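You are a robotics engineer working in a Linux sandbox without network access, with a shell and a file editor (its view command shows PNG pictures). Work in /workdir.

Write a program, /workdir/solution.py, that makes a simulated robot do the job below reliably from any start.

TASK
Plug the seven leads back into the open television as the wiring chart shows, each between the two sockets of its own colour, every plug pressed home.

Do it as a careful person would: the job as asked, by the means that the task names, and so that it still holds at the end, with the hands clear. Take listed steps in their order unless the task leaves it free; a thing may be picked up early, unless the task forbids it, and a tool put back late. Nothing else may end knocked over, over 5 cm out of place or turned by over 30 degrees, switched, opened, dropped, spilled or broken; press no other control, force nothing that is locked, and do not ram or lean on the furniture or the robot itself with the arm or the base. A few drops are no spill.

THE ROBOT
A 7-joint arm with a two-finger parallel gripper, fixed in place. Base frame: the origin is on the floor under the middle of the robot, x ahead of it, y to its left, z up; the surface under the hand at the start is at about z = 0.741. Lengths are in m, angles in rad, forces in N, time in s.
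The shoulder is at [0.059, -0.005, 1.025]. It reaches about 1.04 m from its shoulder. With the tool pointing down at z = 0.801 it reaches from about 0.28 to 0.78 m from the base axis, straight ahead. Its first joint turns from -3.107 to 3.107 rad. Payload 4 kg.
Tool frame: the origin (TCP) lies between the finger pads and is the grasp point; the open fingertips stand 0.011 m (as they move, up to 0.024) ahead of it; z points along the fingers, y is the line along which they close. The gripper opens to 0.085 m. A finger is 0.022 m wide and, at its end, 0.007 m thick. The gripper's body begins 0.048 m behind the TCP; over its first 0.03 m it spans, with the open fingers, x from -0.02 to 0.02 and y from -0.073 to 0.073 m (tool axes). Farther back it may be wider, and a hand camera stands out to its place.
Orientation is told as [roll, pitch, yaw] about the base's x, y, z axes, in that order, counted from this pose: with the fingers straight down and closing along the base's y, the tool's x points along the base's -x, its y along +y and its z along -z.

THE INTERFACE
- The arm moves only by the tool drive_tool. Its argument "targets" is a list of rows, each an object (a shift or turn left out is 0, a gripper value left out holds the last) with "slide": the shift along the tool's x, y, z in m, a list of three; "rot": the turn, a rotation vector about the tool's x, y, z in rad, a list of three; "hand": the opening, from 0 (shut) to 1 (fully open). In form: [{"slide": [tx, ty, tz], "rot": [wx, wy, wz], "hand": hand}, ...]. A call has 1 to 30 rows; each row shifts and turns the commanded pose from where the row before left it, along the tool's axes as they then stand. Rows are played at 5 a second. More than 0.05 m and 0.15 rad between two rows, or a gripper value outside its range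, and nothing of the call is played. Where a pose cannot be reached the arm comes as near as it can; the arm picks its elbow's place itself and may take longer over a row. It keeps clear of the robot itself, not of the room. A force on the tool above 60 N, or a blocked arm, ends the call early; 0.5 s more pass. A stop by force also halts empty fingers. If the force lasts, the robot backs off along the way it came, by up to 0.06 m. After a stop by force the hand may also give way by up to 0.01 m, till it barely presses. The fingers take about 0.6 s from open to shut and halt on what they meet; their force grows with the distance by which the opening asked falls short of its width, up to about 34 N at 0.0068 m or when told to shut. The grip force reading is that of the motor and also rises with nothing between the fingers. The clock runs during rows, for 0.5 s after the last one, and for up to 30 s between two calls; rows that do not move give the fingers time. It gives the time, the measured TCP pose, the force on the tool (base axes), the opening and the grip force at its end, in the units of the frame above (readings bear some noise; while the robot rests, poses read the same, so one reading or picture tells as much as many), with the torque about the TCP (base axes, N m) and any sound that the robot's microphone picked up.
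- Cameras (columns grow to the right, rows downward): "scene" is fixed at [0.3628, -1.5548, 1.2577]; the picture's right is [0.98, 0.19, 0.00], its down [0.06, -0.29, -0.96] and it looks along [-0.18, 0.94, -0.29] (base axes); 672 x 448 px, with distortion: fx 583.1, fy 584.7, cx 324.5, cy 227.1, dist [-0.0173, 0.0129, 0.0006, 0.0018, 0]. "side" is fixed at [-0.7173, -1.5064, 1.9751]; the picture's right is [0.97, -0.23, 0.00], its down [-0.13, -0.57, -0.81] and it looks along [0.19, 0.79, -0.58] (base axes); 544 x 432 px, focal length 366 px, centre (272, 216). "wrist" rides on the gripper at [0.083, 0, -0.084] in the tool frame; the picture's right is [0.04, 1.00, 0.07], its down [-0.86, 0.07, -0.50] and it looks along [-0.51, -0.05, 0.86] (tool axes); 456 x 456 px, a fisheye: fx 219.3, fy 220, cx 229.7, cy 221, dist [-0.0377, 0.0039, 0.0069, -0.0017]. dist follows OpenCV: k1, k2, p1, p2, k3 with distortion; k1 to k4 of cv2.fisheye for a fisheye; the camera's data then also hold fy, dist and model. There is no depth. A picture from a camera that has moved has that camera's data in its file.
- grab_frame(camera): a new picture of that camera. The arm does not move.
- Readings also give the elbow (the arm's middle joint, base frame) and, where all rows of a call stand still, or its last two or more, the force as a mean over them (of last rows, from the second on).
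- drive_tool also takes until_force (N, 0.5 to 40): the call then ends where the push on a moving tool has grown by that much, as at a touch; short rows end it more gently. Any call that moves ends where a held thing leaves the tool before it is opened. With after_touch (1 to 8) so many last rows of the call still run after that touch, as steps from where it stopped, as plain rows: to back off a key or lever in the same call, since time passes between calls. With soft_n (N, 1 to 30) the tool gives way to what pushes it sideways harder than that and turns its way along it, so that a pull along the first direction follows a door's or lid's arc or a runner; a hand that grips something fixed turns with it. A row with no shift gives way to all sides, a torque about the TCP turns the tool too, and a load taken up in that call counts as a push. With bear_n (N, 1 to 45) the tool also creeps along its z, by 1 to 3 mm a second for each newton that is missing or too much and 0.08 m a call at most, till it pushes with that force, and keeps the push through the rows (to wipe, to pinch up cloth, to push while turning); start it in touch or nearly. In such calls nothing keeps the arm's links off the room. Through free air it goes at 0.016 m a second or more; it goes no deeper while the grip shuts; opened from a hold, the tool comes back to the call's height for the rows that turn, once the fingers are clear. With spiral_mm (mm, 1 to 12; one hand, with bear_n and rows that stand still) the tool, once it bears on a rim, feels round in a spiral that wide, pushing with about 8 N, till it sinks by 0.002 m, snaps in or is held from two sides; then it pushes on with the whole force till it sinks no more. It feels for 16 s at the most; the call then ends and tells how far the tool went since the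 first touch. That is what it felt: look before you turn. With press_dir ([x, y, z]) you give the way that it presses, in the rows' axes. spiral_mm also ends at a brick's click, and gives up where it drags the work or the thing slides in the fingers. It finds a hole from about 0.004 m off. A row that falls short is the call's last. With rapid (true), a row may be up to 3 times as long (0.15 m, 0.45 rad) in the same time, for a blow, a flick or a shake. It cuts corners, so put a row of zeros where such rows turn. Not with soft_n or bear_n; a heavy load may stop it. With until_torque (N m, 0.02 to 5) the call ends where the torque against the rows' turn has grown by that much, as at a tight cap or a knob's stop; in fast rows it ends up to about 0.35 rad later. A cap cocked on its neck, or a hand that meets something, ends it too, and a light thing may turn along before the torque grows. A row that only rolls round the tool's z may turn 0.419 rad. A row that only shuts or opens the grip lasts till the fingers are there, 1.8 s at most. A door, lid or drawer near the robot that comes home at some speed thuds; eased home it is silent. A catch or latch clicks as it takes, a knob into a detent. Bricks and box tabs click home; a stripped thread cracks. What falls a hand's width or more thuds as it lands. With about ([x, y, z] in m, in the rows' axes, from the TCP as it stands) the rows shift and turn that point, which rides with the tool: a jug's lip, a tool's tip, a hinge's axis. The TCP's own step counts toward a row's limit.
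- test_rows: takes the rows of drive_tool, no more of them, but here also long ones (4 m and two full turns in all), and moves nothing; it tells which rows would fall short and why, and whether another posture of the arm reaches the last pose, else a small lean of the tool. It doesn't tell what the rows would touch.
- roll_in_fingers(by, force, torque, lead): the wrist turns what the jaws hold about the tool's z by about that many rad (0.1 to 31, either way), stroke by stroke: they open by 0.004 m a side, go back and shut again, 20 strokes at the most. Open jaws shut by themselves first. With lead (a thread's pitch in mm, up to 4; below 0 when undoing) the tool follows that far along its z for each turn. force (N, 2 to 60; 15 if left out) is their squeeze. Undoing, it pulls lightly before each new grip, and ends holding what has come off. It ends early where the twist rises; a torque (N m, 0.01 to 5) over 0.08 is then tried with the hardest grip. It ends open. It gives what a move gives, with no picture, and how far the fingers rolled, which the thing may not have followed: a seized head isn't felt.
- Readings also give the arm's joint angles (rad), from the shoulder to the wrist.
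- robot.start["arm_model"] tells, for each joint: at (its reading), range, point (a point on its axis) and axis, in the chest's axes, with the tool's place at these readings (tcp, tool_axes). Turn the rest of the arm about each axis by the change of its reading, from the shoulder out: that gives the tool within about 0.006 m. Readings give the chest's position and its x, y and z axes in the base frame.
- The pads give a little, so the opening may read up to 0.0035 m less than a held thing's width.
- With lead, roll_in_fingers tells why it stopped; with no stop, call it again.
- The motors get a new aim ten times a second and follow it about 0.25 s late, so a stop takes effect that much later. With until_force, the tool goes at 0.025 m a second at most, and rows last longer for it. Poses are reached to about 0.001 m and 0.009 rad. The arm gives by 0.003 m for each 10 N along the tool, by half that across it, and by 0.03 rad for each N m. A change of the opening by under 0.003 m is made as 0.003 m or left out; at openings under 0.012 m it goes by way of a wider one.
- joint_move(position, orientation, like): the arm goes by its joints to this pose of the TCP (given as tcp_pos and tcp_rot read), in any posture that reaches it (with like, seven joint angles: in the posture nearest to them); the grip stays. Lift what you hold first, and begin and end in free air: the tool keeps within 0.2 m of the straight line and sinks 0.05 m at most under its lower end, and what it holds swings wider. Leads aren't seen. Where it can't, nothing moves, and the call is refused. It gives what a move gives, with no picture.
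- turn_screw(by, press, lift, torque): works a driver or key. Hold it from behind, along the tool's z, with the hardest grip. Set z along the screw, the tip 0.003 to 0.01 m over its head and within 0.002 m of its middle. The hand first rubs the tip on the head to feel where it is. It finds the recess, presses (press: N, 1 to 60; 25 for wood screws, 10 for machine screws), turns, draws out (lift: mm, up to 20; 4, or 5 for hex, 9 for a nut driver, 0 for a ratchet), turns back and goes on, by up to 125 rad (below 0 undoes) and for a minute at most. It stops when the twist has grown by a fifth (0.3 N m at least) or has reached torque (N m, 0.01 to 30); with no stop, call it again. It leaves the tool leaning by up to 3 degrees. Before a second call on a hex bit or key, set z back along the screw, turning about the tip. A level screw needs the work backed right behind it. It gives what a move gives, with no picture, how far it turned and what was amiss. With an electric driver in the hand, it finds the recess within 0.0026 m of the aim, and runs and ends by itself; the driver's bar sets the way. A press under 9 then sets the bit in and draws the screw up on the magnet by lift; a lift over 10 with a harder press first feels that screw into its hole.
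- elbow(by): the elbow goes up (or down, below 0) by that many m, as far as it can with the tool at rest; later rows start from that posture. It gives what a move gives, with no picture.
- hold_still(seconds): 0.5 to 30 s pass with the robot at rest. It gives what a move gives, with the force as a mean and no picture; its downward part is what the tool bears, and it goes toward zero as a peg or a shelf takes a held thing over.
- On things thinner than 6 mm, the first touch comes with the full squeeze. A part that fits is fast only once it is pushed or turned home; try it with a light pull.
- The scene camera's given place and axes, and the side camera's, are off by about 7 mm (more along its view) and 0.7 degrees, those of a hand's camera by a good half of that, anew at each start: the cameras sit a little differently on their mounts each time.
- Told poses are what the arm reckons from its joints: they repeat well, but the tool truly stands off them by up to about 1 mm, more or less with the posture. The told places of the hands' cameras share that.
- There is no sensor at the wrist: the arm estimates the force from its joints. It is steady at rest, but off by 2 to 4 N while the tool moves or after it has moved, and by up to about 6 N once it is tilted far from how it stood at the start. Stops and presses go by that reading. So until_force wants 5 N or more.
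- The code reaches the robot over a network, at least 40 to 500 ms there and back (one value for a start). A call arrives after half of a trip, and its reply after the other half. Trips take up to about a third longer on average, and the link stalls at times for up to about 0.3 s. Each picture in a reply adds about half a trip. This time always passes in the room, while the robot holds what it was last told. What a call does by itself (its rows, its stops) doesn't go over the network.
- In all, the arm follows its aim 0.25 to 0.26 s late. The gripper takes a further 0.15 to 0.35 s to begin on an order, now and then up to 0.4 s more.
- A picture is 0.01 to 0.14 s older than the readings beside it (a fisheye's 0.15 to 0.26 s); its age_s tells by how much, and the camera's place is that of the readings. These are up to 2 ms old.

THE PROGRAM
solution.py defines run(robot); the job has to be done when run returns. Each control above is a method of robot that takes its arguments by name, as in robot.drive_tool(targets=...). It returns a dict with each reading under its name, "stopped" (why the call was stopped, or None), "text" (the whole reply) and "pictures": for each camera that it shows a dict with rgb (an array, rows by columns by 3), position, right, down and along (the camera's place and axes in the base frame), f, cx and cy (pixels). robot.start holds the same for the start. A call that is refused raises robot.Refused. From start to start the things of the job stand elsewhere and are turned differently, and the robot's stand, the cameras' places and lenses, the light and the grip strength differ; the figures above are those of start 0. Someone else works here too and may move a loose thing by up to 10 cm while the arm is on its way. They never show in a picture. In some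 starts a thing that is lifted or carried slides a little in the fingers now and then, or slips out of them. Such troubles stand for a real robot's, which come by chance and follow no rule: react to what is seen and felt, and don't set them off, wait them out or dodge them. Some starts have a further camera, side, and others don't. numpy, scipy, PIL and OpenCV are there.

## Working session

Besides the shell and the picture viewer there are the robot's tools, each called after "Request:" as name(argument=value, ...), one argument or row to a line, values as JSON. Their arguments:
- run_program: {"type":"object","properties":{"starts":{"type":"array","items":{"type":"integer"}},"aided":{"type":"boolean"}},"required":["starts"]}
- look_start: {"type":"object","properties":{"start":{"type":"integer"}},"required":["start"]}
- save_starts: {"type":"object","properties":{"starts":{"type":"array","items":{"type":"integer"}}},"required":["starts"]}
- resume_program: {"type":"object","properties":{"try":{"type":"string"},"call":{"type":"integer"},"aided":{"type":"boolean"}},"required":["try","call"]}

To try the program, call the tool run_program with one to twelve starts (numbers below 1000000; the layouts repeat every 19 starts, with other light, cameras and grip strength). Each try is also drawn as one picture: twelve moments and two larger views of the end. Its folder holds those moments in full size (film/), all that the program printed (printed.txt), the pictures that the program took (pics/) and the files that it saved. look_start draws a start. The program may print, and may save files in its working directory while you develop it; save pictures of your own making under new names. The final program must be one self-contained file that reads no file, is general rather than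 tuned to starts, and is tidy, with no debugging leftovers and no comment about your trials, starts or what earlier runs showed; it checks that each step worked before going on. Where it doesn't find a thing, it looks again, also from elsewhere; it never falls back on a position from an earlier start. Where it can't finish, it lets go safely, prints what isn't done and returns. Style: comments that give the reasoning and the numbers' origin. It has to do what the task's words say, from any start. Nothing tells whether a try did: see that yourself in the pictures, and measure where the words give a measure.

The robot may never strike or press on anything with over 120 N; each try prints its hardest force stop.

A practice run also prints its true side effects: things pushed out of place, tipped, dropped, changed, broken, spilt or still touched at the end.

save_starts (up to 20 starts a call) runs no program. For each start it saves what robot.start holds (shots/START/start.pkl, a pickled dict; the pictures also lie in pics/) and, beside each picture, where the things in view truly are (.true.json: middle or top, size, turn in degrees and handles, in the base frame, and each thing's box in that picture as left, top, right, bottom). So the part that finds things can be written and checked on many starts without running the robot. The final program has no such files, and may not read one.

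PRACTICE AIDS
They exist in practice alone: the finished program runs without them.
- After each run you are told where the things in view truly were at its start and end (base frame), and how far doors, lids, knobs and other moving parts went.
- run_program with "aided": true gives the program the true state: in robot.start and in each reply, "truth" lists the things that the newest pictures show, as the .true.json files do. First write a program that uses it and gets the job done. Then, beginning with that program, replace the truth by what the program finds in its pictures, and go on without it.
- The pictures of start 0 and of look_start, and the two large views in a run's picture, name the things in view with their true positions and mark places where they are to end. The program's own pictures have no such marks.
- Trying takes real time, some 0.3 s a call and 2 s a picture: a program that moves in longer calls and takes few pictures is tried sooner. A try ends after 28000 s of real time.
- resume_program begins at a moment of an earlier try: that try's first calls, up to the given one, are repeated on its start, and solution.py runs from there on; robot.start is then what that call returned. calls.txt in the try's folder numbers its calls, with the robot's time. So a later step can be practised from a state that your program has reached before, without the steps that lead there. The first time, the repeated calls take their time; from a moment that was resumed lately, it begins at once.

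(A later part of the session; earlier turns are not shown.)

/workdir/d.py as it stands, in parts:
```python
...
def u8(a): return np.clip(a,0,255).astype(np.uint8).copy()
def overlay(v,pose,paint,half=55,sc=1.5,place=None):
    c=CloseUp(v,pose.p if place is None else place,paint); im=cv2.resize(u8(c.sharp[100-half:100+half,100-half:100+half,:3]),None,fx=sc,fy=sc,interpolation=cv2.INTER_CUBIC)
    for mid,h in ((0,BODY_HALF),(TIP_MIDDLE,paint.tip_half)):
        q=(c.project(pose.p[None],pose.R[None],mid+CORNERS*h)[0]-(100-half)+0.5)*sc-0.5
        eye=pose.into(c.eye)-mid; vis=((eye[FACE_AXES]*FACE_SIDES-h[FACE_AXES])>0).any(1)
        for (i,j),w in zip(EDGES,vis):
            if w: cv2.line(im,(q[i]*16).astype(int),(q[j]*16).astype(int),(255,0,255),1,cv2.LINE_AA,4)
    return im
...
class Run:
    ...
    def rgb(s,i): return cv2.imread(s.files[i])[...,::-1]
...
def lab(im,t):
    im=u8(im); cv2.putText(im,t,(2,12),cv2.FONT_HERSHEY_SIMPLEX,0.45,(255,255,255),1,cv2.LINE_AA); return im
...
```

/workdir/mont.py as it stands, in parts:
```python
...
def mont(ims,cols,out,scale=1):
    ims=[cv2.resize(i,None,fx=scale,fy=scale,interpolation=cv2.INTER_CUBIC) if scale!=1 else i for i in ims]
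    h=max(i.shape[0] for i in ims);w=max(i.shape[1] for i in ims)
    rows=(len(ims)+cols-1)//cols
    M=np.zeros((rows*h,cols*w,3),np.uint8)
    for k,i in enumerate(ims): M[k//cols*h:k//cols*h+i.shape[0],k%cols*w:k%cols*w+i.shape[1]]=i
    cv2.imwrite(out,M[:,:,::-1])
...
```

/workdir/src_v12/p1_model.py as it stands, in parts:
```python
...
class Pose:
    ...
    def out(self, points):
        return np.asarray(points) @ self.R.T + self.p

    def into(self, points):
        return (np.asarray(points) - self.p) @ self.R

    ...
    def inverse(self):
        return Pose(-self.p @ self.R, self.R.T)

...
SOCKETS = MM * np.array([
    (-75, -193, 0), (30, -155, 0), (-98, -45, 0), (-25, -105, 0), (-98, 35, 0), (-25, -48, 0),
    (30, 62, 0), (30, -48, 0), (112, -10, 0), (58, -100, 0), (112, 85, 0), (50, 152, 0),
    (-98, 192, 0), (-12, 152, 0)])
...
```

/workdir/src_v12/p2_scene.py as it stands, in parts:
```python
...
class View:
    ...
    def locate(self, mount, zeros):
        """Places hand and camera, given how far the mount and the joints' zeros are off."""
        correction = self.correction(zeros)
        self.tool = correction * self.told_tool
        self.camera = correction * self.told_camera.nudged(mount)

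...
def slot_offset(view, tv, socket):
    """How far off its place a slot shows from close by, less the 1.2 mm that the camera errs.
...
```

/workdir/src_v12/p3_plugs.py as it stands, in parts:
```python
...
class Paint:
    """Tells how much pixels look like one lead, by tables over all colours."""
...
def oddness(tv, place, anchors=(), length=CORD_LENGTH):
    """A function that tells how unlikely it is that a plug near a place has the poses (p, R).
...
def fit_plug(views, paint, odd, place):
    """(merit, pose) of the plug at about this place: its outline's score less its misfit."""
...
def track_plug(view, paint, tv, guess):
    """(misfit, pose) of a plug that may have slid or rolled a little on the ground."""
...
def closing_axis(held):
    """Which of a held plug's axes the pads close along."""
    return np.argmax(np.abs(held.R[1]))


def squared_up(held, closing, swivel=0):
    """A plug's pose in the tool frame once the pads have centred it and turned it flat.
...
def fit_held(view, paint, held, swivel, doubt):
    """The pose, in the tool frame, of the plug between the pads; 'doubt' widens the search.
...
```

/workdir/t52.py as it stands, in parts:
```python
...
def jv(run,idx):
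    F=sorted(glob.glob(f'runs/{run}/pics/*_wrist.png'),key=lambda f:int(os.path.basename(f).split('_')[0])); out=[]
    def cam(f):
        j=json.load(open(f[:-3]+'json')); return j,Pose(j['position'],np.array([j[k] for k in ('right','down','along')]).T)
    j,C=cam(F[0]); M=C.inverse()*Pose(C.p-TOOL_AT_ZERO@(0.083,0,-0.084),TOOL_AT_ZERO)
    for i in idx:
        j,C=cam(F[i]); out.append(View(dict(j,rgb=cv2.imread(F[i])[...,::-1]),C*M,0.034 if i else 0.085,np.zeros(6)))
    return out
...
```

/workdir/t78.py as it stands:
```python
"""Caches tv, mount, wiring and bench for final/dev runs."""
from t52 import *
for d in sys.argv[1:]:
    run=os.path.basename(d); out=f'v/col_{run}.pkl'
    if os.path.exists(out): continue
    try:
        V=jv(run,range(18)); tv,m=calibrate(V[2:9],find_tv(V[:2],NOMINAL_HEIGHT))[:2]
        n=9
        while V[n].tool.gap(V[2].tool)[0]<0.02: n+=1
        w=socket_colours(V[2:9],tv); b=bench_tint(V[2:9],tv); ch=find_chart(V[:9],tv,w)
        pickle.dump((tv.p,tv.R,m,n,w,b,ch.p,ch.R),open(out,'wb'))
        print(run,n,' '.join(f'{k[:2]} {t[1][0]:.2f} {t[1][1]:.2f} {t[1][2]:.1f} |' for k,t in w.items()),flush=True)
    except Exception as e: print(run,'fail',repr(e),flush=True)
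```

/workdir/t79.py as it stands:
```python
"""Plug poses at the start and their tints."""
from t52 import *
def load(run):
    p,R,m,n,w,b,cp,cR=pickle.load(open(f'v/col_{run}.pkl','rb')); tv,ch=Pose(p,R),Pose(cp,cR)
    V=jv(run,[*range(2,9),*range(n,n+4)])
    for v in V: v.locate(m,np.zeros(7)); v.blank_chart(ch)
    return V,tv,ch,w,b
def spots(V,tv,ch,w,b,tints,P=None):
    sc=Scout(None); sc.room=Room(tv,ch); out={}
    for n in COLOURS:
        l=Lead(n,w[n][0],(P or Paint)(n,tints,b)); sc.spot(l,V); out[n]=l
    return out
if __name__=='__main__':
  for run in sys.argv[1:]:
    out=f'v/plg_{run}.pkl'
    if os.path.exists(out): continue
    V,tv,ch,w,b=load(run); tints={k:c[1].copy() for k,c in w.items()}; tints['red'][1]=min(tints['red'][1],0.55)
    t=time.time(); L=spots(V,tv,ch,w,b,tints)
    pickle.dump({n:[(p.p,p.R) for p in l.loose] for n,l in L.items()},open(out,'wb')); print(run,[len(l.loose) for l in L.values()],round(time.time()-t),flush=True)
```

View /workdir/v/m.png

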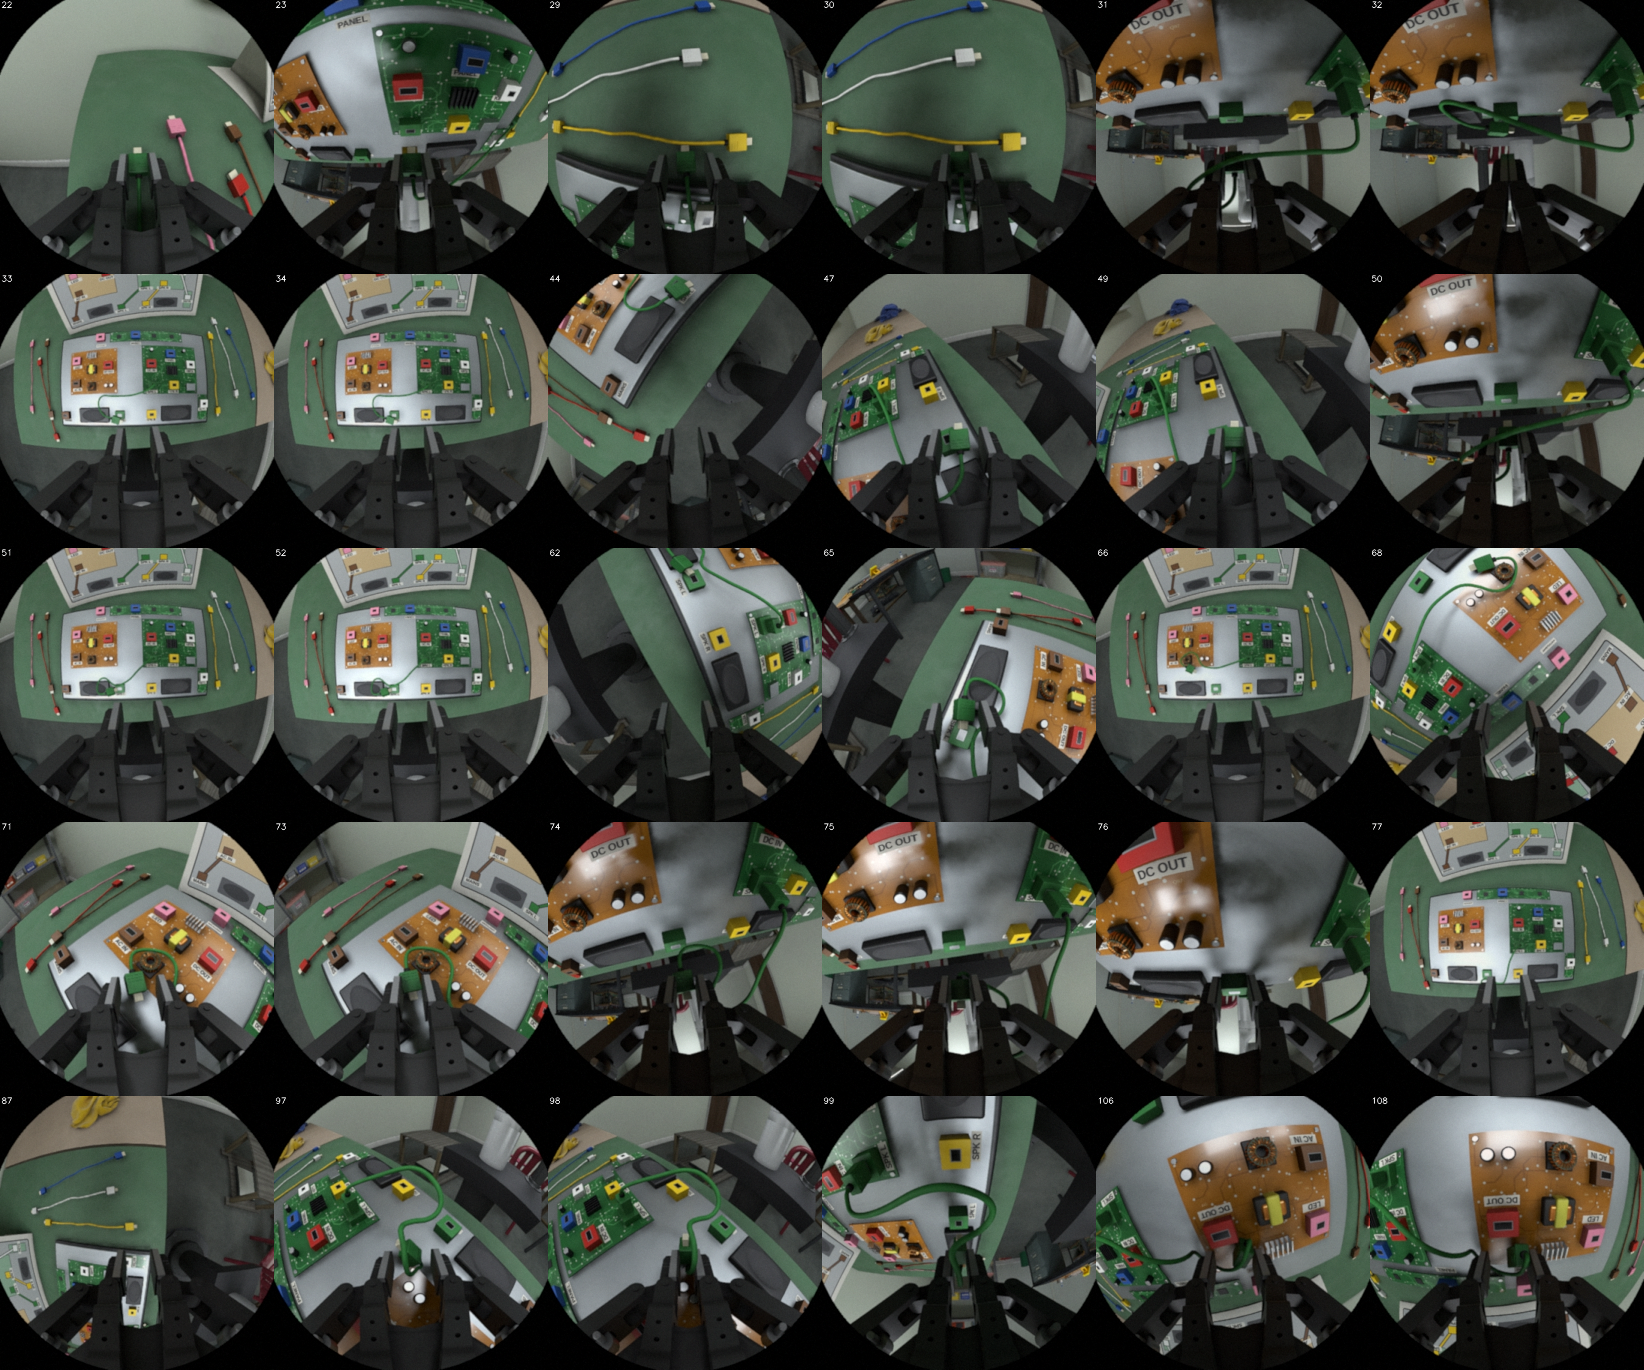

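```bash
cd /workdir; export OMP_NUM_THREADS=1 OPENBLAS_NUM_THREADS=1; cat > t86.py <<'E'
from t52 import *
run=sys.argv[1]; idx=eval(sys.argv[2]); V=jv(run,idx)
mont([lab(cv2.resize(u8(255*(v.rgb[170:370,150:310]/140)**0.6),None,fx=2,fy=2,interpolation=cv2.INTER_CUBIC),str(i)) for i,v in zip(idx,V)],5,'v/m.png',1)
E
python3 t86.py 037_start166 "[22,23,28,30,31,32,49,50,73,74,75,76,98,99,108]"; sed -n 130,200p runs/037_start166/calls.txt | tr '\n' ';'
```

```text
130 343.6 s drive_tool;131 344.0 s grab_frame;132 346.3 s drive_tool;133 347.4 s drive_tool;134 347.8 s grab_frame;135 349.7 s drive_tool;136 361.3 s drive_tool;137 366.0 s drive_tool;138 367.1 s drive_tool;139 368.2 s drive_tool;140 368.6 s grab_frame;141 370.7 s drive_tool;142 372.0 s drive_tool;143 373.5 s drive_tool;144 374.8 s drive_tool;145 376.2 s drive_tool;146 377.5 s drive_tool;147 378.6 s drive_tool;148 380.0 s drive_tool;149 381.3 s drive_tool;150 382.4 s drive_tool;151 383.6 s drive_tool;152 384.9 s drive_tool;153 386.0 s drive_tool;154 387.3 s drive_tool;155 388.5 s drive_tool;156 389.6 s drive_tool;157 390.7 s drive_tool;158 392.0 s drive_tool;159 393.3 s drive_tool;160 394.4 s drive_tool;161 395.7 s drive_tool;162 396.9 s drive_tool;163 398.0 s drive_tool;164 399.3 s drive_tool;165 400.6 s drive_tool;166 401.6 s drive_tool;167 402.9 s drive_tool;168 404.2 s drive_tool;169 405.3 s drive_tool;170 406.6 s drive_tool;171 407.9 s drive_tool;172 408.9 s drive_tool;173 410.2 s drive_tool;174 411.5 s drive_tool;175 412.6 s drive_tool;176 414.1 s drive_tool;177 415.4 s drive_tool;178 416.4 s drive_tool;179 417.7 s drive_tool;180 419.2 s drive_tool;181 420.2 s drive_tool;182 421.3 s drive_tool;183 422.4 s drive_tool;184 423.5 s drive_tool;185 424.6 s drive_tool;186 425.6 s drive_tool;187 426.7 s drive_tool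;188 427.8 s drive_tool;189 428.9 s drive_tool;190 430.8 s drive_tool;191 431.9 s drive_tool;192 433.8 s drive_tool;193 434.9 s drive_tool;194 435.9 s drive_tool;195 437.0 s drive_tool;196 438.3 s drive_tool;197 439.4 s drive_tool;198 439.8 s grab_frame;199 441.6 s drive_tool;200 443.9 s drive_tool;
```

View /workdir/v/m.png

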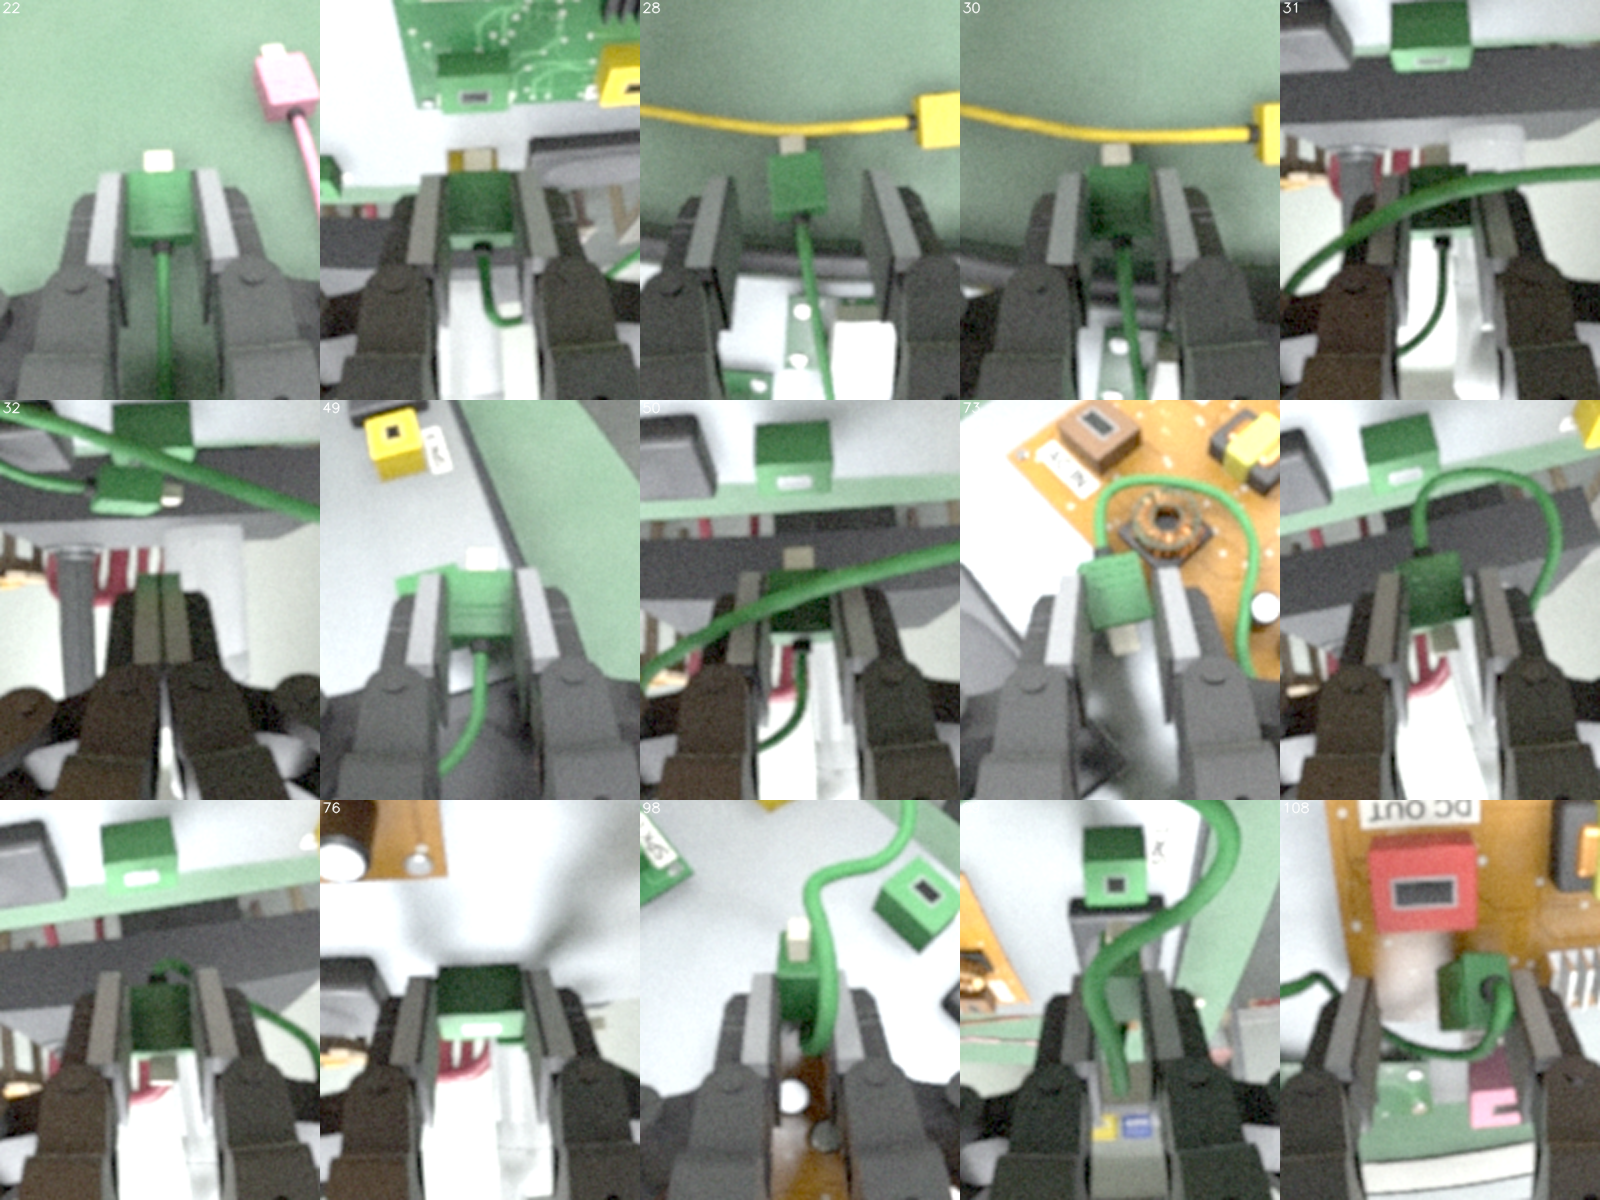

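```bash
cd /workdir; grep -v DBG src/p5_plan.py
```

```text
# ---------------------------------------------------------------------------
# Planning
# ---------------------------------------------------------------------------

# Heights over the sockets: the empty hand travels over the finished leads, and a carried lead's
# free plug clears the seated plugs.
TRAVEL_HEIGHT, CARRY_HEIGHT = 0.17, 0.25
# A finished lead arches this high over its plugs: a 0.22 m cord across about 0.1 m.
ARCH_HEIGHT = 0.08
# A plug is brought to a stand this far over the place where it is to go.
HOVER = 0.03


def arch(a, b, bulge):
    angle = np.linspace(0, np.pi, 13)[:, None]
    return a + (b - a) * (1 - np.cos(angle)) / 2 + bulge * np.sin(angle)


def passing(a, b, points):
    """Seen from above, how far the line from a to b passes from some points."""
    offsets = np.linspace(a, b, 30)[:, None] - points
    return np.linalg.norm(offsets[..., :2], axis=-1).min(initial=1)


def upright(R):
    return shortest_turn(R[:, 2], -UP) @ R


def lean_of(pose):
    """The level direction in which the hand leans, fading out under 20 degrees of lean."""
    across = unit(np.cross(UP, pose.R[:, 1]))
    return np.clip(-3 * pose.R[:, 2] @ across, -1, 1) * across


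def eased(pose):
    """The hand turned as suits the wrist up high: pointing down, and outward when far out."""
    tilt = np.clip(2.5 * (np.hypot(*pose.p[:2]) - 0.55), 0, 0.7)
    z = np.sin(tilt) * heading(azimuth(pose.p)) - np.cos(tilt) * UP
    return Pose(pose.p, shortest_turn(-UP, z) @ upright(pose.R))


def swept(points, boxes, path):
    """How many of the points come within 8 mm of some of the hand's boxes along a path."""
    touched = np.zeros(len(points), bool)
    for pose in in_steps(path, 0.02, 0.2):
        local = pose.into(points)[:, None]
        touched |= ((local > boxes[:, 0] - 0.008) & (local < boxes[:, 1] + 0.008)).all(-1).any(-1)
    return touched.sum()


class Room:
    """What the hand and arm have to keep off: bench, television, chart, plugs and cords."""

    CELL, HALF = 2 * MM, np.array([0.5, 0.8])

    def __init__(self, tv, chart):
        self.chart = chart
        self.bench = tv     # where the television first lay, which tells where the bench ends
        self.hull = np.vstack([box_surface(*box, 0.03) for box in hand_boxes(0.04)])
        self.lay_tv(tv)

    def lay_tv(self, tv):
        self.tv, self.bare = tv, np.float32(ground_height(plane_grid(*self.HALF, self.CELL), tv))
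        self.furnish([])

    def furnish(self, leads, in_hand=None, without=()):
        """Puts in the leads, but not the cord of the one in hand, nor the plugs 'without'."""
        heights = self.bare.copy()
        cords, fans, strewn = ([np.zeros((0, 3))] for _ in range(3))
        for lead in leads:
            plugs = [self.tv.inverse() * plug for plug in lead.loose if plug not in without]
            if lead.done:
                a, b = SOCKETS[lead.sockets] + 0.03 * UP
                cords.append(arch(a, b, ARCH_HEIGHT * UP))
                fans += [arch(a, b, ARCH_HEIGHT * turn(lean * unit(b - a)) @ UP)
                         for lean in np.radians(range(-75, 76, 15))]
            elif lead.cord and lead is not in_hand:
                (cords if lead.seated else strewn).append(self.tv.into(lead.cord.points))
            elif lead.seated and plugs and lead is not in_hand:
                # With one end loose the arch is lower, and may have fallen to either side.
                a, b = SOCKETS[lead.seated[0]] + 0.045 * UP, plugs[0].out((-0.03, 0, 0))
                aside = 0.03 * unit(np.cross(b - a, UP))
                cords += [arch(a, b, 0.04 * UP + k * aside) for k in (-1, 0, 1)]
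            # A seated plug stands 20 mm high; its boot and the stiff end of the cord add 10.
            plugs += [Pose(SOCKETS[k] + 0.02 * UP, attitude(0, np.pi / 2)) for k in lead.seated]
            for plug in plugs:
                corners = plug.out(CORNERS * BODY_HALF)
                outline = cv2.convexHull(np.round(self._cells(corners)).astype(np.int32))
                cv2.fillConvexPoly(heights, outline, float(corners[:, 2].max()))
        for points in map(finely, strewn[1:]):
            # Pads may graze a cord on the ground, as long as they do not get it between them.
            cells = self._index(points)
            tops = np.maximum(points[:, 2] - 2 * MM, self.bare[cells] + 3 * MM)
            np.maximum.at(heights, cells, tops)
        self.heights = cv2.dilate(np.maximum(heights, self.bare), np.ones((3, 3)))
        self.arches, self.fans, self.strewn = (
            self.tv.out(np.vstack(points)) for points in (cords, fans, strewn))

    def _cells(self, local):
        return ((local[..., :2] + self.HALF) / self.CELL)[..., ::-1]

    def _index(self, local):
        j, i = np.moveaxis(np.round(self._cells(local)).astype(int), -1, 0)
        return np.clip(i, 0, self.bare.shape[0] - 1), np.clip(j, 0, self.bare.shape[1] - 1)

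    def air_under(self, points):
        local = self.tv.into(points)
        return local[..., 2] - self.heights[self._index(local)]

    def air_under_cord(self, points):
        """As air_under, but with no leads, and with no bench in front of the television."""
        local = self.tv.into(points)
        air = local[..., 2] - self.bare[self._index(local)]
        return np.where(self.bench.into(points)[..., 0] < -0.155, np.maximum(air, CORD_RADIUS), air)

    def off_chart(self, points):
        """Distance to the wedge that the chart and its stand make, or to the wall behind it."""
        local = self.chart.into(points)
        behind = (points - self.chart.p) @ unit(self.chart.R[:, 0] * (1, 1, 0)) - 0.2
        wedge = np.max([local[..., 2], np.abs(local[..., 1]) - CHART_HALF_WIDTH,
                        local[..., 0] - CHART_HEIGHT, behind], 0)
        return np.minimum(wedge, 0.42 - self.tv.into(points)[..., 0])

    def arm_clearance(self, joints, tool):
        """For each posture, how far the links from elbow to hand (5 cm radius) keep off things."""
        elbow, wrist, flange = joints[:, 3], joints[:, 5], tool.out((0, 0, -0.2))
        points = np.stack([elbow + s * (wrist - elbow) for s in (0, 0.25, 0.5, 0.75, 1)]
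                          + [(wrist + flange) / 2], 1)
        return np.minimum(self.air_under(points), self.off_chart(points)).min(1) - 0.06

    def hand_clearance(self, tool, opening):
        """How far the pads, and the rest of the hand, keep off things."""
        pads, rest = (tool.out(points) for points in hand_points(round(opening, 3)))
        return (self.air_under(pads).min(),
                min(self.air_under(rest).min(), self.off_chart(tool.out(self.hull)).min() - 0.008))

    def passable(self, path):
        """Whether the hand stays off the chart all along a path."""
        points = np.array([pose.out(self.hull) for pose in in_steps(path, 0.03, 0.2)])
        return self.off_chart(points).min() > 0.01

    def brushing(self, path):
        """The share of an arch by which the hand presses into finished leads along a path."""
        return swept(self.arches, hand_boxes(0.03), path) / 13

    def entangling(self, path):
        """Whether the hand may catch a lead along a path. A twisted arch leans far to either
        side, and only the smooth pads are sure to slip out of it.
        """
        return self.brushing(path) or swept(self.fans, hand_boxes(0.03)[2:], path)

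    def raised(self, pose):
        lowest = self.tv.into(pose.out(self.hull))[:, 2].min()
        return pose.shifted(max(TRAVEL_HEIGHT - lowest, 0) * UP)

    def above(self, pose):
        """The pose at travelling height from which the hand comes down to this one."""
        top = self.raised(eased(pose))
        for _ in range(10):
            if self.off_chart(top.out(self.hull)).min() < 0.03:
                top = top.shifted(-0.02 * self.tv.R[:, 0])
        return top

    def way(self, a, b):
        """From a to b: straight where that is well clear of everything, else over the top."""
        points = np.array([pose.out(self.hull) for pose in in_steps([a, b], 0.03, 0.2)])
        distance, angle = a.gap(b)
        if distance < 0.25 and angle < 0.8 and self.air_under(points).min() > 0.02 \
                and not self.entangling([a, b]):
            return [b]
        return [self.above(a), self.above(b), b]


@functools.lru_cache(maxsize=None)
def hand_points(opening):
    boxes = hand_boxes(opening)
    return (np.vstack([box_surface(*box, 0.004) for box in boxes[:2]]),
            np.vstack([box_surface(*box, 0.01) for box in boxes[2:]]))


# The hand's pose for taking a plug, the pose of what it then holds in the tool frame, the width
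# that the pads close on, how far they open for it, how far behind the plug they take the cord, and
# by what angle the plug pointed toward one of them as they closed.
Grasp = collections.namedtuple('Grasp', 'cost plug tool held width opening tail swivel',
                               defaults=(0, 0))


def opening_for(tool, width, room):
    """The wider of two openings with which the hand fits round a plug or a cord, or None.

    A plug may roll as the hand comes down, so both leave room for its 22 mm diagonal.
    """
    if room.hand_clearance(tool, width)[0] > 0.5 * MM:
        for opening in (0.034, 0.027) if width > 0.01 else (0.024, 0.016):
            pads, rest = room.hand_clearance(tool, opening)
            if pads > 0.5 * MM and rest > 0.005:
                return opening
    return None


def hand_behind(plug, face, width, camera, slant, skew, swivel, rise):
    """The hand's pose on a plug: slanted against its axis toward a face, skewed about that axis,
    swivelled to the side, and with the middle of the fingertips 'rise' over the axis.
    """
    up = turn(skew * plug.R[:, 0]) @ face
    along = turn(swivel * up) @ plug.R[:, 0]
    z = np.cos(slant) * along - np.sin(slant) * up
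    x = camera * (np.sin(slant) * along + np.cos(slant) * up)
    # The leading corner of a pad (11 mm from its middle) stays 2.5 mm short of the body's
    # front, which comes to rest on the socket.
    end = plug.p + (BODY_HALF[0] - 0.0025 - 0.011 * np.sin(slant)) * along + rise * up
    return Pose(end - fingertip(width) * z, np.array([x, np.cross(z, x), z]).T)


def grasps(plug, room, spans):
    """Ways to take a plug from behind, by either pair of its faces, fit for plugging it in.

    The hand slants against the plug's axis: enough to keep its back off the ground now, and as
    little as may be, since it leans by as much over the socket. Up to 48 degrees the camera has
    room under it there; for a steeper slant the camera has to be on the side of the cord.
    """
    along = plug.R[:, 0]
    level = unit(UP - along[2] * along)
    for closing, side, (camera, least, most) in itertools.product(
            (1, 2), (1, -1), ((1, 18, 33), (1, 36, 48), (-1, 45, 66))):
        face, width = side * plug.R[:, 3 - closing], 2 * BODY_HALF[closing]
        roll = np.arctan2(np.cross(face, level) @ along, face @ level)
        if abs(roll) > np.radians(65) and along[2] > -0.8:
            continue
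        # The closing pads turn a plug flat, most readily onto its broad faces, so the hand need
        # not roll fully. The lower they reach past its axis, the less it can pivot between them.
        play = 0.25 if closing == 1 else 0.5
        skews = {np.clip(roll, -limit, limit) for limit in np.linspace(0, play, 4)}
        # A plug taken askew may stay so, which the camera cannot tell from the side of the cord.
        swivels = (0, 0.22, -0.22) if camera > 0 else (0, 0.1, -0.1)
        options = sorted(
            ((slant / 0.52) ** 2 + 2 * (skew / play) ** 2 + 2 * bool(swivel), slant, skew, swivel)
            for slant in np.radians(range(least, most + 1, 3))
            for skew in skews for swivel in swivels)
        best = None
        for cost, slant, skew, swivel in options:
            for rise in np.arange(np.floor(11 * np.cos(slant) - 1.5), -2.5, -1) * MM:
                tool = hand_behind(plug, face, width, camera, slant, skew, swivel, rise)
                promising = (best is None or cost < best.cost) and spans(tool)
                opening = promising and opening_for(tool, width, room)
                if not opening:
                    break
                total = cost + (rise / 0.006 + np.sin(slant) / 2) ** 2 + 1.0 * (opening < 0.03)
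                if best is None or total < best.cost:
                    held = squared_up(tool.inverse() * plug, closing)
                    best = Grasp(total, plug, tool, held, width, opening)
        if best:
            yield best


def hand_over(place, yaw, tilt, width, dip):
    """The hand's pose from above, with the fingertips 'dip' under a place."""
    hand = eased(Pose(place, tool_axes((0, 0, yaw)))).nudged([0, 0, 0, 0, tilt, 0])
    return hand.shifted(-dip * UP - fingertip(width) * hand.R[:, 2])


def hauls(plug, room):
    """Ways to take a plug from above, only to lay it somewhere better."""
    options = sorted(
        (150 * ahead + (swivel / 0.35) ** 2 * (1 + min(plug.R[2, 0], 0)) + abs(tilt)
         + 500 * (0.005 - dip), ahead, swivel, tilt, dip)
        for ahead, swivel, tilt, dip in itertools.product(
            (0, 0.005, 0.01), (0, 0.3, -0.3, 0.6, -0.6), (0, 0.35, -0.35), (0.005, 0.003, 0.001)))
    width = 2 * BODY_HALF[2]
    for flip in (0, np.pi):
        for cost, ahead, swivel, tilt, dip in options:
            yaw = azimuth(plug.R[:, 0]) + swivel + flip
            tool = hand_over(plug.out((ahead, 0, 0)), yaw, tilt, width, dip)
            opening = opening_for(tool, width, room)
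            if opening:
                yield Grasp(cost, plug, tool, tool.inverse() * plug, width, opening)
                break


def pinches(plug, cord, room):
    """Ways to take the cord behind a plug that is hidden, or that the hand cannot get at."""
    ends = np.linalg.norm(cord.points[[0, -1]] - plug.p, axis=1)
    points, evidence = (values[::1 if ends[0] < ends[1] else -1] for values in cord)
    width = 2 * CORD_RADIUS
    for k, flip in itertools.product((2, 3, 4, 6, 8, 10, 12), (0, np.pi)):
        spot, air = pointing(points[k], points[k - 1] - points[k + 1]), room.air_under(points[k])
        if abs(air) < 0.006:        # within the trace's error of the ground
            spot = spot.shifted((CORD_RADIUS - air) * UP)
        cost = 0.5 + 0.25 * k + 8 * spot.R[2, 0] ** 4 + 10 * max(0.3 - evidence[k], 0)
        for dip, tilt in itertools.product((0.008, 0.004, 0.001), (0, 0.35, -0.35)):
            tool = hand_over(spot.p, azimuth(spot.R[:, 0]) + flip, tilt, width, dip)
            opening = opening_for(tool, width, room)
            # A finished lead must not get between the pads as well.
            if opening and np.linalg.norm(room.arches - tool.p, axis=1).min(initial=1) > 0.025:
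                yield Grasp(cost + abs(tilt), plug, tool, tool.inverse() * spot, width, opening,
                            k * LINK + BOOT_LENGTH + BODY_HALF[0])
                break
< truncated lines 298-375 >
... in np.radians(range(0, 360, 12)):
        way = Pose(anchor, turn(angle * UP))
        edge, lying = settled(way, 0, room)
        place = way.nudged([length - 0.015, 0, 0, 0, 0, 0])
        if edge > length - 0.045:       # the cord does not reach down to the bench
            place = way.nudged([0.16, 0, 0, 0, 0, 0])
            lying = put_on_ground(place.nudged([0, 0, 0, 0, 0.3, 0]), room)
        cost = max(awkwardness(place, room), awkwardness(lying, room))
        cost += 100 * max(0.04 - passing(anchor, place.p, room.arches), 0)
        yield cost + 3.0 * (lying.gap(plug)[0] < 0.025), place, Pose(lying.p, askew @ lying.R)


def berths(near, room):
    """(cost, pose): where a free lead can be laid out beside the television, by one plug.

    The first 4 cm of the bench are where the other leads' second plugs will lie.
    """
    for (x, yaw), y, side in itertools.product(((0.16, 0), (0.2, 0), (-0.06, np.pi)),
                                               np.arange(0.27, 0.42, 0.02), (1, -1)):
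        lying = room.bench * Pose((x, side * y, BENCH_Z + BODY_HALF[2]), turn(yaw * UP))
        ends = lying.out([(0.03, 0, 0), (-0.28, 0, 0)])
        beside = np.abs(room.tv.into(ends)[:, 1]).min() - TV_HALF[1]
        free = min(passing(*ends, room.strewn), beside - 0.04)
        yield (5 * np.linalg.norm(lying.p - near) + 120 * max(0.04 - free, 0)
               + awkwardness(lying, room)), lying


def pinning_corner(lead, tv):
    """The corner of the television that rests on a lead's cord, or None.

    Such a lead has a plug on the bench to either side of the corner. Its cord may bend by a
    centimetre, so for a line that only grazes the corner, the television's tilt decides.
    """
    if len(lead.loose) < 2 or lead.loose[0].gap(lead.loose[1])[0] > lead.paint.length + 0.05:
        return None
    line = tv.into(np.linspace(lead.loose[0].p, lead.loose[1].p, 30))
    raised = tilted(tv) & (line[:, :2] @ tv.R[2, :2] > 0)
    under = (TV_HALF - np.abs(line[:, :2])).min(1) > np.where(raised, -0.01, 0.01)
    if under.any() and line[:, 2].max() < BENCH_Z / 2:
        return tv.out(np.copysign((*TV_HALF, BENCH_Z), line[under].mean(0)))
    return None


def holding(held, place, R):
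    """The hand's pose that has the held plug at a place."""
    return Pose(place - R @ held.p, R)


def free_route(start, held, home, room, trail, corner, landing, yaw):
    """The hand's way with a lead whose other plug lies at 'trail' and is to land at 'landing'.

    Returns three stretches: lifting the lead, swinging it over and laying it down.
    """
    def aloft(place, height, share):
        place = place + (height - room.tv.into(place)[2]) * UP
        return holding(held, place, eased(Pose(place, turn(share * yaw * UP) @ start.R)).R)

    # Rising toward the lead's other end peels it off the bench instead of dragging it about.
    plug = (start * held).p
    top = plug + 0.45 * (trail - plug)
    top[:2] = unit(top[:2]) * np.clip(np.hypot(*top[:2]), 0.3, 0.75)
    lift = [start.shifted(0.02 * UP)]
    if corner is not None:
        # A level pull would drag the television along. Drawn up over the corner that rests on it,
        # the cord takes the corner's weight and slips off it.
        top = corner + 0.06 * unit((corner - room.tv.p) * (1, 1, 0))
        lift.append(aloft(corner + 0.3 * (plug - corner), 0.05, 0))
    lift.append(aloft(top, CARRY_HEIGHT, 0))
    # The stiff cord loops out behind a plug: its far tip hangs 0.06 m back and 0.2 m down.
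    end = home * held.inverse()
    touch = landing + 0.06 * unit((upright(end.R) @ held.R[:, 0]) * (1, 1, 0)) + 0.2 * UP
    swing = [aloft(top + s * (touch - top), CARRY_HEIGHT, s) for s in (0.25, 0.5, 0.75, 1)]
    swing.append(aloft(touch, room.tv.into(touch)[2], 1))
    # Coming down early leaves the free plug where it landed; the level end draws the cord straight.
    over = home.p + HOVER * UP
    low = over + 0.3 * (landing - over) * (1, 1, 0) + 0.03 * UP
    lay = [holding(held, low, swing[-1].toward(end, 0.7).R), holding(held, over, end.R)]
    return lift, swing, lay


def tethered_route(start, held, home, anchor, orbit, yaw, tail):
    """The hand's way with a plug on its cord round the seated one, in the same three stretches.

    On the way the plug comes within 0.12 m of it, so that the cord arches clear of the boards.
    A hand that holds the cord, with a tail hanging from it, comes closer in and goes higher.
    """
    end = home * held.inverse()
    plug, over = (start * held).p - anchor, home.p + HOVER * UP - anchor
    close = np.array([0.12, 0.11 - 0.015 * abs(orbit)]) * (1 - tail / CORD_LENGTH)
    radii, high = (np.hypot(*plug[:2]), *close, np.hypot(*over[:2])), 0.075 + 0.25 * tail
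    unturned = Pose(start.p, turn(-yaw * UP) @ end.R)
    route = []
    for s in np.linspace(0.125, 1, 8):
        radius = np.interp(s, (0, 0.3, 0.6, 1), radii)
        height = np.interp(s, (0, 0.25, 0.875, 1), (plug[2] + 0.025, high, high, over[2]))
        progress = np.interp(s, (0.15, 0.875), (0, 1))
        R = turn(progress * yaw * UP) @ start.toward(unturned, s).R
        place = anchor + radius * heading(azimuth(plug) + progress * orbit) + height * UP
        route.append(holding(held, place, R))
    return [start.shifted(0.02 * UP)], [], route


# A plug's way to the pose 'home': in a socket or, with no socket, on the ground. 'lying' is where
# the lead's other plug will then lie, if it is free; 'pinned' that the television is on the cord.
Plan = collections.namedtuple('Plan', 'cost grasp socket home lying route pinned')

# Costs only rank plans. They are scaled so that a slight drawback counts about 1, and a good plan
# comes to under 5. Laying a plug down elsewhere is priced above all sound ways of plugging it in.
DETOUR = 12


def path_of(plan):
    """All the hand's way, from over the plug to its place and up again."""
    tool, end = plan.grasp.tool, plan.home * plan.grasp.held.inverse()
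    route = sum(plan.route(tool, plan.grasp.held, plan.home), [])
    return [tool.shifted(0.06 * UP), tool] + route + [end, end.shifted(0.04 * UP)]


def far_end(plug):
    """Where the other plug of a straight lead lies."""
    return plug.nudged([-CORD_LENGTH - 0.028, 0, 0, 0, 0, np.pi])


class Planner:
    """Chooses how the next plug of one lead is taken and where it goes."""

    def __init__(self, arm, room, leads, lead, only_aside=False):
        self.arm, self.room, self.leads, self.lead = arm, room, leads, lead
        self.only_aside, self.drapes = only_aside, {}

    def routes(self, cost, grasp, socket, home, drape=None):
        """The plans that bring a grasped plug to a pose, one for each way of turning."""
        lead, tool, end = self.lead, grasp.tool, home * grasp.held.inverse()
        # A lead that lies across this one slides off where the lifted cord is steep, but is
        # carried along on the level stretch behind the held plug.
        cost += grasp.cost + sum(100 * max(0.13 - np.linalg.norm(place - tool.p), 0)
                                 for place in lead.burdens)
        for yaw in both_ways(azimuth(upright(end.R)[:, 0]) - azimuth(upright(tool.R)[:, 0])):
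            plan = Plan(cost + 0.2 * abs(yaw), grasp, socket, home, None, None, False)
            if lead.seated:
                anchor = self.room.tv.out(SOCKETS[lead.seated[0]])
                for orbit in both_ways(azimuth(home.p - anchor) - azimuth(tool.p - anchor)):
                    # An arch swung round is twisted by twice that angle, less the plug's turn.
                    twist = ((2 * orbit - yaw) / 4) ** 2 + 3 * max(abs(orbit) - np.pi, 0)
                    yield plan._replace(cost=plan.cost + twist, route=functools.partial(
                        tethered_route, anchor=anchor, orbit=orbit, yaw=yaw, tail=grasp.tail))
            else:
                others = [other.p for other in lead.loose if other is not grasp.plug]
                trail = others[0] if others else (tool * grasp.held).out((-CORD_LENGTH / 2, 0, 0))
                corner = pinning_corner(lead, self.room.tv)
                route = functools.partial(free_route, room=self.room, trail=trail, corner=corner,
                                          landing=drape.landing, yaw=yaw)
                yield plan._replace(lying=drape.lying, route=route, pinned=corner is not None)

    def forecast(self, first, lying):
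        """What it will cost to plug in the second plug from where it is to lie.

        Since that is only roughly known, it counts half.
        """
        later = copy.copy(self.lead)
        later.moved([lying])
        later.seated, later.misses = [first], 0
        leads = [later if lead is self.lead else lead for lead in self.leads]
        sequel = Planner(self.arm, copy.copy(self.room), leads, later).direct_plan()
        return 0.5 * (min(sequel.cost, DETOUR) if sequel else DETOUR) - 3

    def drape(self, first, fall):
        """The best way to lay the lead out from a first socket, the second plug's turn included."""
        if (first, fall) not in self.drapes:
            second = sum(self.lead.sockets) - first
            drape = min(drapes(first, second, fall, self.room), key=lambda way: way.cost)
            if drape.cost < DETOUR:
                drape = drape._replace(cost=drape.cost + self.forecast(first, drape.lying))
            self.drapes[first, fall] = drape
        return self.drapes[first, fall]

    def to_sockets(self, ways):
        tv, free = self.room.tv, [k for k in self.lead.sockets if k not in self.lead.seated]
        for socket, grasp, flip in itertools.product(free, ways, (0, 1)):
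            home = seat(tv, socket, flip)
            if self.lead.seated:
                yield from self.routes(0, grasp, socket, home)
                continue
            pointing = (home * grasp.held.inverse()).R[:, 2] @ tv.R[:, 0]
            falls = [fall for fall in (1, -1) if fall * pointing > -0.1]
            drape = max((self.drape(socket, fall) for fall in falls), key=lambda way: way.cost)
            yield from self.routes(drape.cost + len(falls) - 1, grasp, socket, home, drape)

    def laid(self, grasp, place):
        """The pose in which to let go of what is held, for the plug to lie at a place."""
        taken = grasp.tool * grasp.held if grasp.tail else grasp.plug
        _, pitch, roll = Rotation.from_matrix(taken.R).as_euler('ZYX')
        flatter = np.clip(pitch, 0, 0.3 if grasp.tail else 0.5)
        R = attitude(azimuth(place.R[:, 0]), np.clip(flatter, pitch - 0.6, pitch + 0.6), roll)
        home = put_on_ground(Pose(place.out((-0.9 * grasp.tail, 0, 0)), R), self.room)
        pads, rest = self.room.hand_clearance(home * grasp.held.inverse(), grasp.width + 0.01)
        lacking = 0.002 - min(pads, rest - 0.003)       # the height that the opened hand needs
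        return home.shifted(np.clip(lacking, 0.002 + 0.2 * grasp.tail, 0.04) * UP)

    def to_ground(self, ways):
        """Plans that lay a plug where it is easy to take."""
        lead, room, round_anchor = self.lead, self.room, []
        if ways and lead.seated:
            first = lead.seated[0]
            found = perches(ways[0].plug, first, lead.paint.length, room)
            for cost, place, lying in sorted(found, key=lambda perch: perch[0])[:12]:
                round_anchor.append((cost + self.forecast(first, lying), place))
        for grasp in ways:
            places = [(cost + 3.0 * (place.gap(grasp.plug)[0] < 0.04), place)
                      for cost, place in round_anchor or berths(grasp.tool.p, room)]
            for cost, place in sorted(places, key=lambda place: place[0])[:8]:
                drape = Drape(0, far_end(place).out((0.045, 0, 0)), far_end(place))
                home = self.laid(grasp, place)
                yield from self.routes(lead.detour + cost, grasp, None, home, drape)

    def choose(self, plans, margin_of):
        """The cheapest plan that the hand has room for and the arm can follow, or None."""
        room, misses, best = self.room, self.lead.misses, None
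        # What has failed is not simply done again: each miss blurs the costs some more.
        random = np.random.default_rng(misses)
        blur = collections.defaultdict(lambda: random.uniform(0, min(0.7 * misses, 4)))
        plans = [plan._replace(cost=plan.cost + blur[id(plan.grasp)] + blur[id(plan.home)])
                 for plan in plans]
        for plan in sorted(plans, key=lambda plan: plan.cost)[:300]:
            if best and plan.cost > best.cost - 0.1:
                break
            path = path_of(plan)
            if room.hand_clearance(path[-2], plan.grasp.width + 0.01)[1] < 0.003:
                continue
            cost = plan.cost + 2 * room.brushing(path)
            if (best is None or cost < best.cost) and room.passable(path):
                margin = margin_of(path)
                cost += 15 * max(0.2 - margin, 0)
                if margin > 0.04 and (best is None or cost < best.cost):
                    best = plan._replace(cost=cost)
        return best

    def firm_grasps(self):
        lead, ways = self.lead, []
        for plug in [] if lead.hidden else lead.loose:
            self.room.furnish(self.leads, lead, [plug])
            ways += grasps(plug, self.room, self.arm.kinematics.spans)
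        return self.in_reach(ways)

    def all_grasps(self):
        lead, ways = self.lead, []
        for plug in lead.loose:
            self.room.furnish(self.leads, lead)
            if lead.cord and pinning_corner(lead, self.room.tv) is None:
                ways += pinches(plug, lead.cord, self.room)
            self.room.furnish(self.leads, lead, [plug])
            ways += [] if lead.hidden else hauls(plug, self.room)
        return self.firm_grasps() + self.in_reach(ways)

    def in_reach(self, ways):
        self.room.furnish(self.leads, self.lead, self.lead.loose)
        return [way for way in ways if self.arm.postures_for([way.tool], self.room)]

    def best_margin(self, path):
        return max([-1] + [margin for margin, _ in self.arm.postures_for(path, self.room)])

    def direct_plan(self):
        return self.choose(self.to_sockets(self.firm_grasps()), self.best_margin)

    def plan(self):
        """The best plan for the empty hand, or None."""
        # Freeing a pinned lead shifts the sockets, which then have to be looked at anew.
        pinned = pinning_corner(self.lead, self.room.tv) is not None
        direct = None if self.only_aside or pinned else self.direct_plan()
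        if direct and direct.cost < self.lead.detour:
            return direct
        detour = self.choose(self.to_ground(self.all_grasps()), self.best_margin)
        return min(filter(None, (direct, detour)), key=lambda plan: plan.cost, default=None)

    def plan_on(self, plans):
        """The best of these plans for the hand that already holds the plug, or None."""
        return self.choose(plans, lambda path: self.arm.margin_from_here(path[2:], self.room))
```

```bash
cd /workdir; export OMP_NUM_THREADS=1 OPENBLAS_NUM_THREADS=1; python3 t78.py runs/037_start166; cat > t87.py <<'E'
from t79 import *
run='037_start166'; V0,tv,ch,w,b=load(run); m=pickle.load(open(f'v/col_{run}.pkl','rb'))[2]
V=jv(run,range(100))
for v in V: v.locate(m,np.zeros(7))
P=Paint('green',{k:c[1] for k,c in w.items()},b); ims=[]
last={}
_r=core.refit
def rf(*a):
    o=_r(*a); last['m']=o[0]; return o
core.refit=rf
for close,track,firm,hov,sock in (((17,18,19),(20,21),22,23,5),((25,26,27),(28,29),30,31,4),((43,44,45),(46,47,48),49,50,4),((93,94,95),(96,97),98,99,4)):
    vs=[V[i] for i in close]; c=V[firm].tool.out((0,0,0.016))
    merit,plug=fit_plug(vs,P,oddness(tv,c),c); print('merit',merit,tv.into(plug.p)*1e3,ypr(plug))
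    for i in track: mis,plug=track_plug(V[i],P,tv,plug); print('  track',i,round(mis,2),tv.into(plug.p)*1e3,ypr(plug))
    held=V[firm].tool.inverse()*plug; held=squared_up(held,closing_axis(held)); print('  held',held.p*1e3,np.degrees(np.arctan2(held.R[0,0],held.R[2,0])))
    for i in (firm,hov):
        held=fit_held(V[i],P,held,0,1); print('  fit',i,round(last['m'],2),held.p*1e3,np.degrees(np.arctan2(held.R[0,0],held.R[2,0])),'tip in tv',(tv.into((V[i].tool*held).out((0.018,0,0)))-SOCKETS[sock])*1e3)
        ims.append(lab(255*(overlay(V[i],V[i].tool*held,P,70,2.5)/140.)**0.6,str(i)))
    print('  slot',slot_offset(V[hov],tv,sock)*1e3)
mont(ims,4,'v/m.png',1)
E
python3 t87.py
```

```text
037_start166 12 wh -0.01 0.01 5.3 | ye 0.09 0.85 4.9 | gr -0.39 0.15 4.5 | re 0.64 0.40 4.5 | bl -0.27 -0.54 4.5 | pi 0.26 0.05 5.1 | br 0.15 0.25 4.6 |
merit 0.6928983186668188 [119.8098 422.7841 -34.1945] [-2.6 -1.   1.1]
  track 20 0.07 [119.5635 423.016  -34.1985] [-2.2 -1.6  1.5]
  track 21 0.1 [119.4952 422.8382 -34.1998] [-2.3 -0.7  1.6]
  held [ 2.3365  0.     18.7857] 30.67315393970824
  fit 22 0.24 [ 2.3263  0.     18.7801] 30.78247429926473 tip in tv [162.4754 470.1864 -33.9234]
  fit 23 0.66 [ 2.3537 -0.     18.8192] 30.945420502030444 tip in tv [ 0.5354 -0.2855 22.7002]
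  slot [-0. -0.  0.]
merit 0.05537179266977588 [ -51.6029 -241.5379  -29.6664] [-84.2  20.2  -4.2]
  track 28 0.54 [ -50.8908 -242.1772  -29.6715] [-80.7  11.2  -0.9]
  track 29 0.52 [ -51.4442 -242.4823  -29.6741] [-79.5  12.9  -0. ]
  held [ 5.062   0.     22.6817] 55.540808368075744
  fit 30 0.52 [ 5.1688 -0.     22.7522] 55.67546743260173 tip in tv [  49.2273 -294.9617  -33.6936]
  fit 31 0.95 [ 4.1244 -0.     22.0345] 56.418589943982546 tip in tv [ 1.1276 -0.7719 23.7411]
  slot [-0. -0.  0.]
merit 0.32637374793299495 [-106.672    43.2102    5.1809] [-116.8   -4.4    8.8]
  track 46 0.38 [-110.6309   45.1722    5.1552] [-106.    -6.9   -7. ]
  track 47 0.37 [-111.0334   45.3356    5.1539] [-103.1  -10.7  -14.6]
  track 48 0.42 [-111.6352   45.5296    5.151 ] [-101.4  -15.   -18. ]
  held [ 1.7987  0.     18.9482] 43.82561893443839
  fit 49 0.39 [ 2.5203  0.     19.6748] 43.49710177700195 tip in tv [-17.3107  -7.4745  10.142 ]
  fit 50 0.82 [ 2.8277  0.     19.9712] 40.60563256546025 tip in tv [-3.8343 -0.0115 20.529 ]
  slot [-0. -0.  0.]
merit 0.05556262090686365 [-74.4133  40.2565  -5.9026] [-56.3 -34.   17.3]
  track 96 0.26 [-73.1036  39.3818  -5.9066] [-72.  -36.2  19.4]
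  track 97 0.4 [-73.4909  39.3479  -5.902 ] [-67.2 -42.   18.5]
  held [ 6.9602  0.     23.9249] 104.61939552238107
  fit 98 0.31 [10.0823 -0.     24.0107] 103.56979479645271 tip in tv [19.5626 -2.5009 13.438 ]
  fit 99 0.84 [10.0358 -0.     24.009 ] 102.34329069849653 tip in tv [-28.8889 -10.3968  27.536 ]
  slot [ 0.  0. -0.]
```

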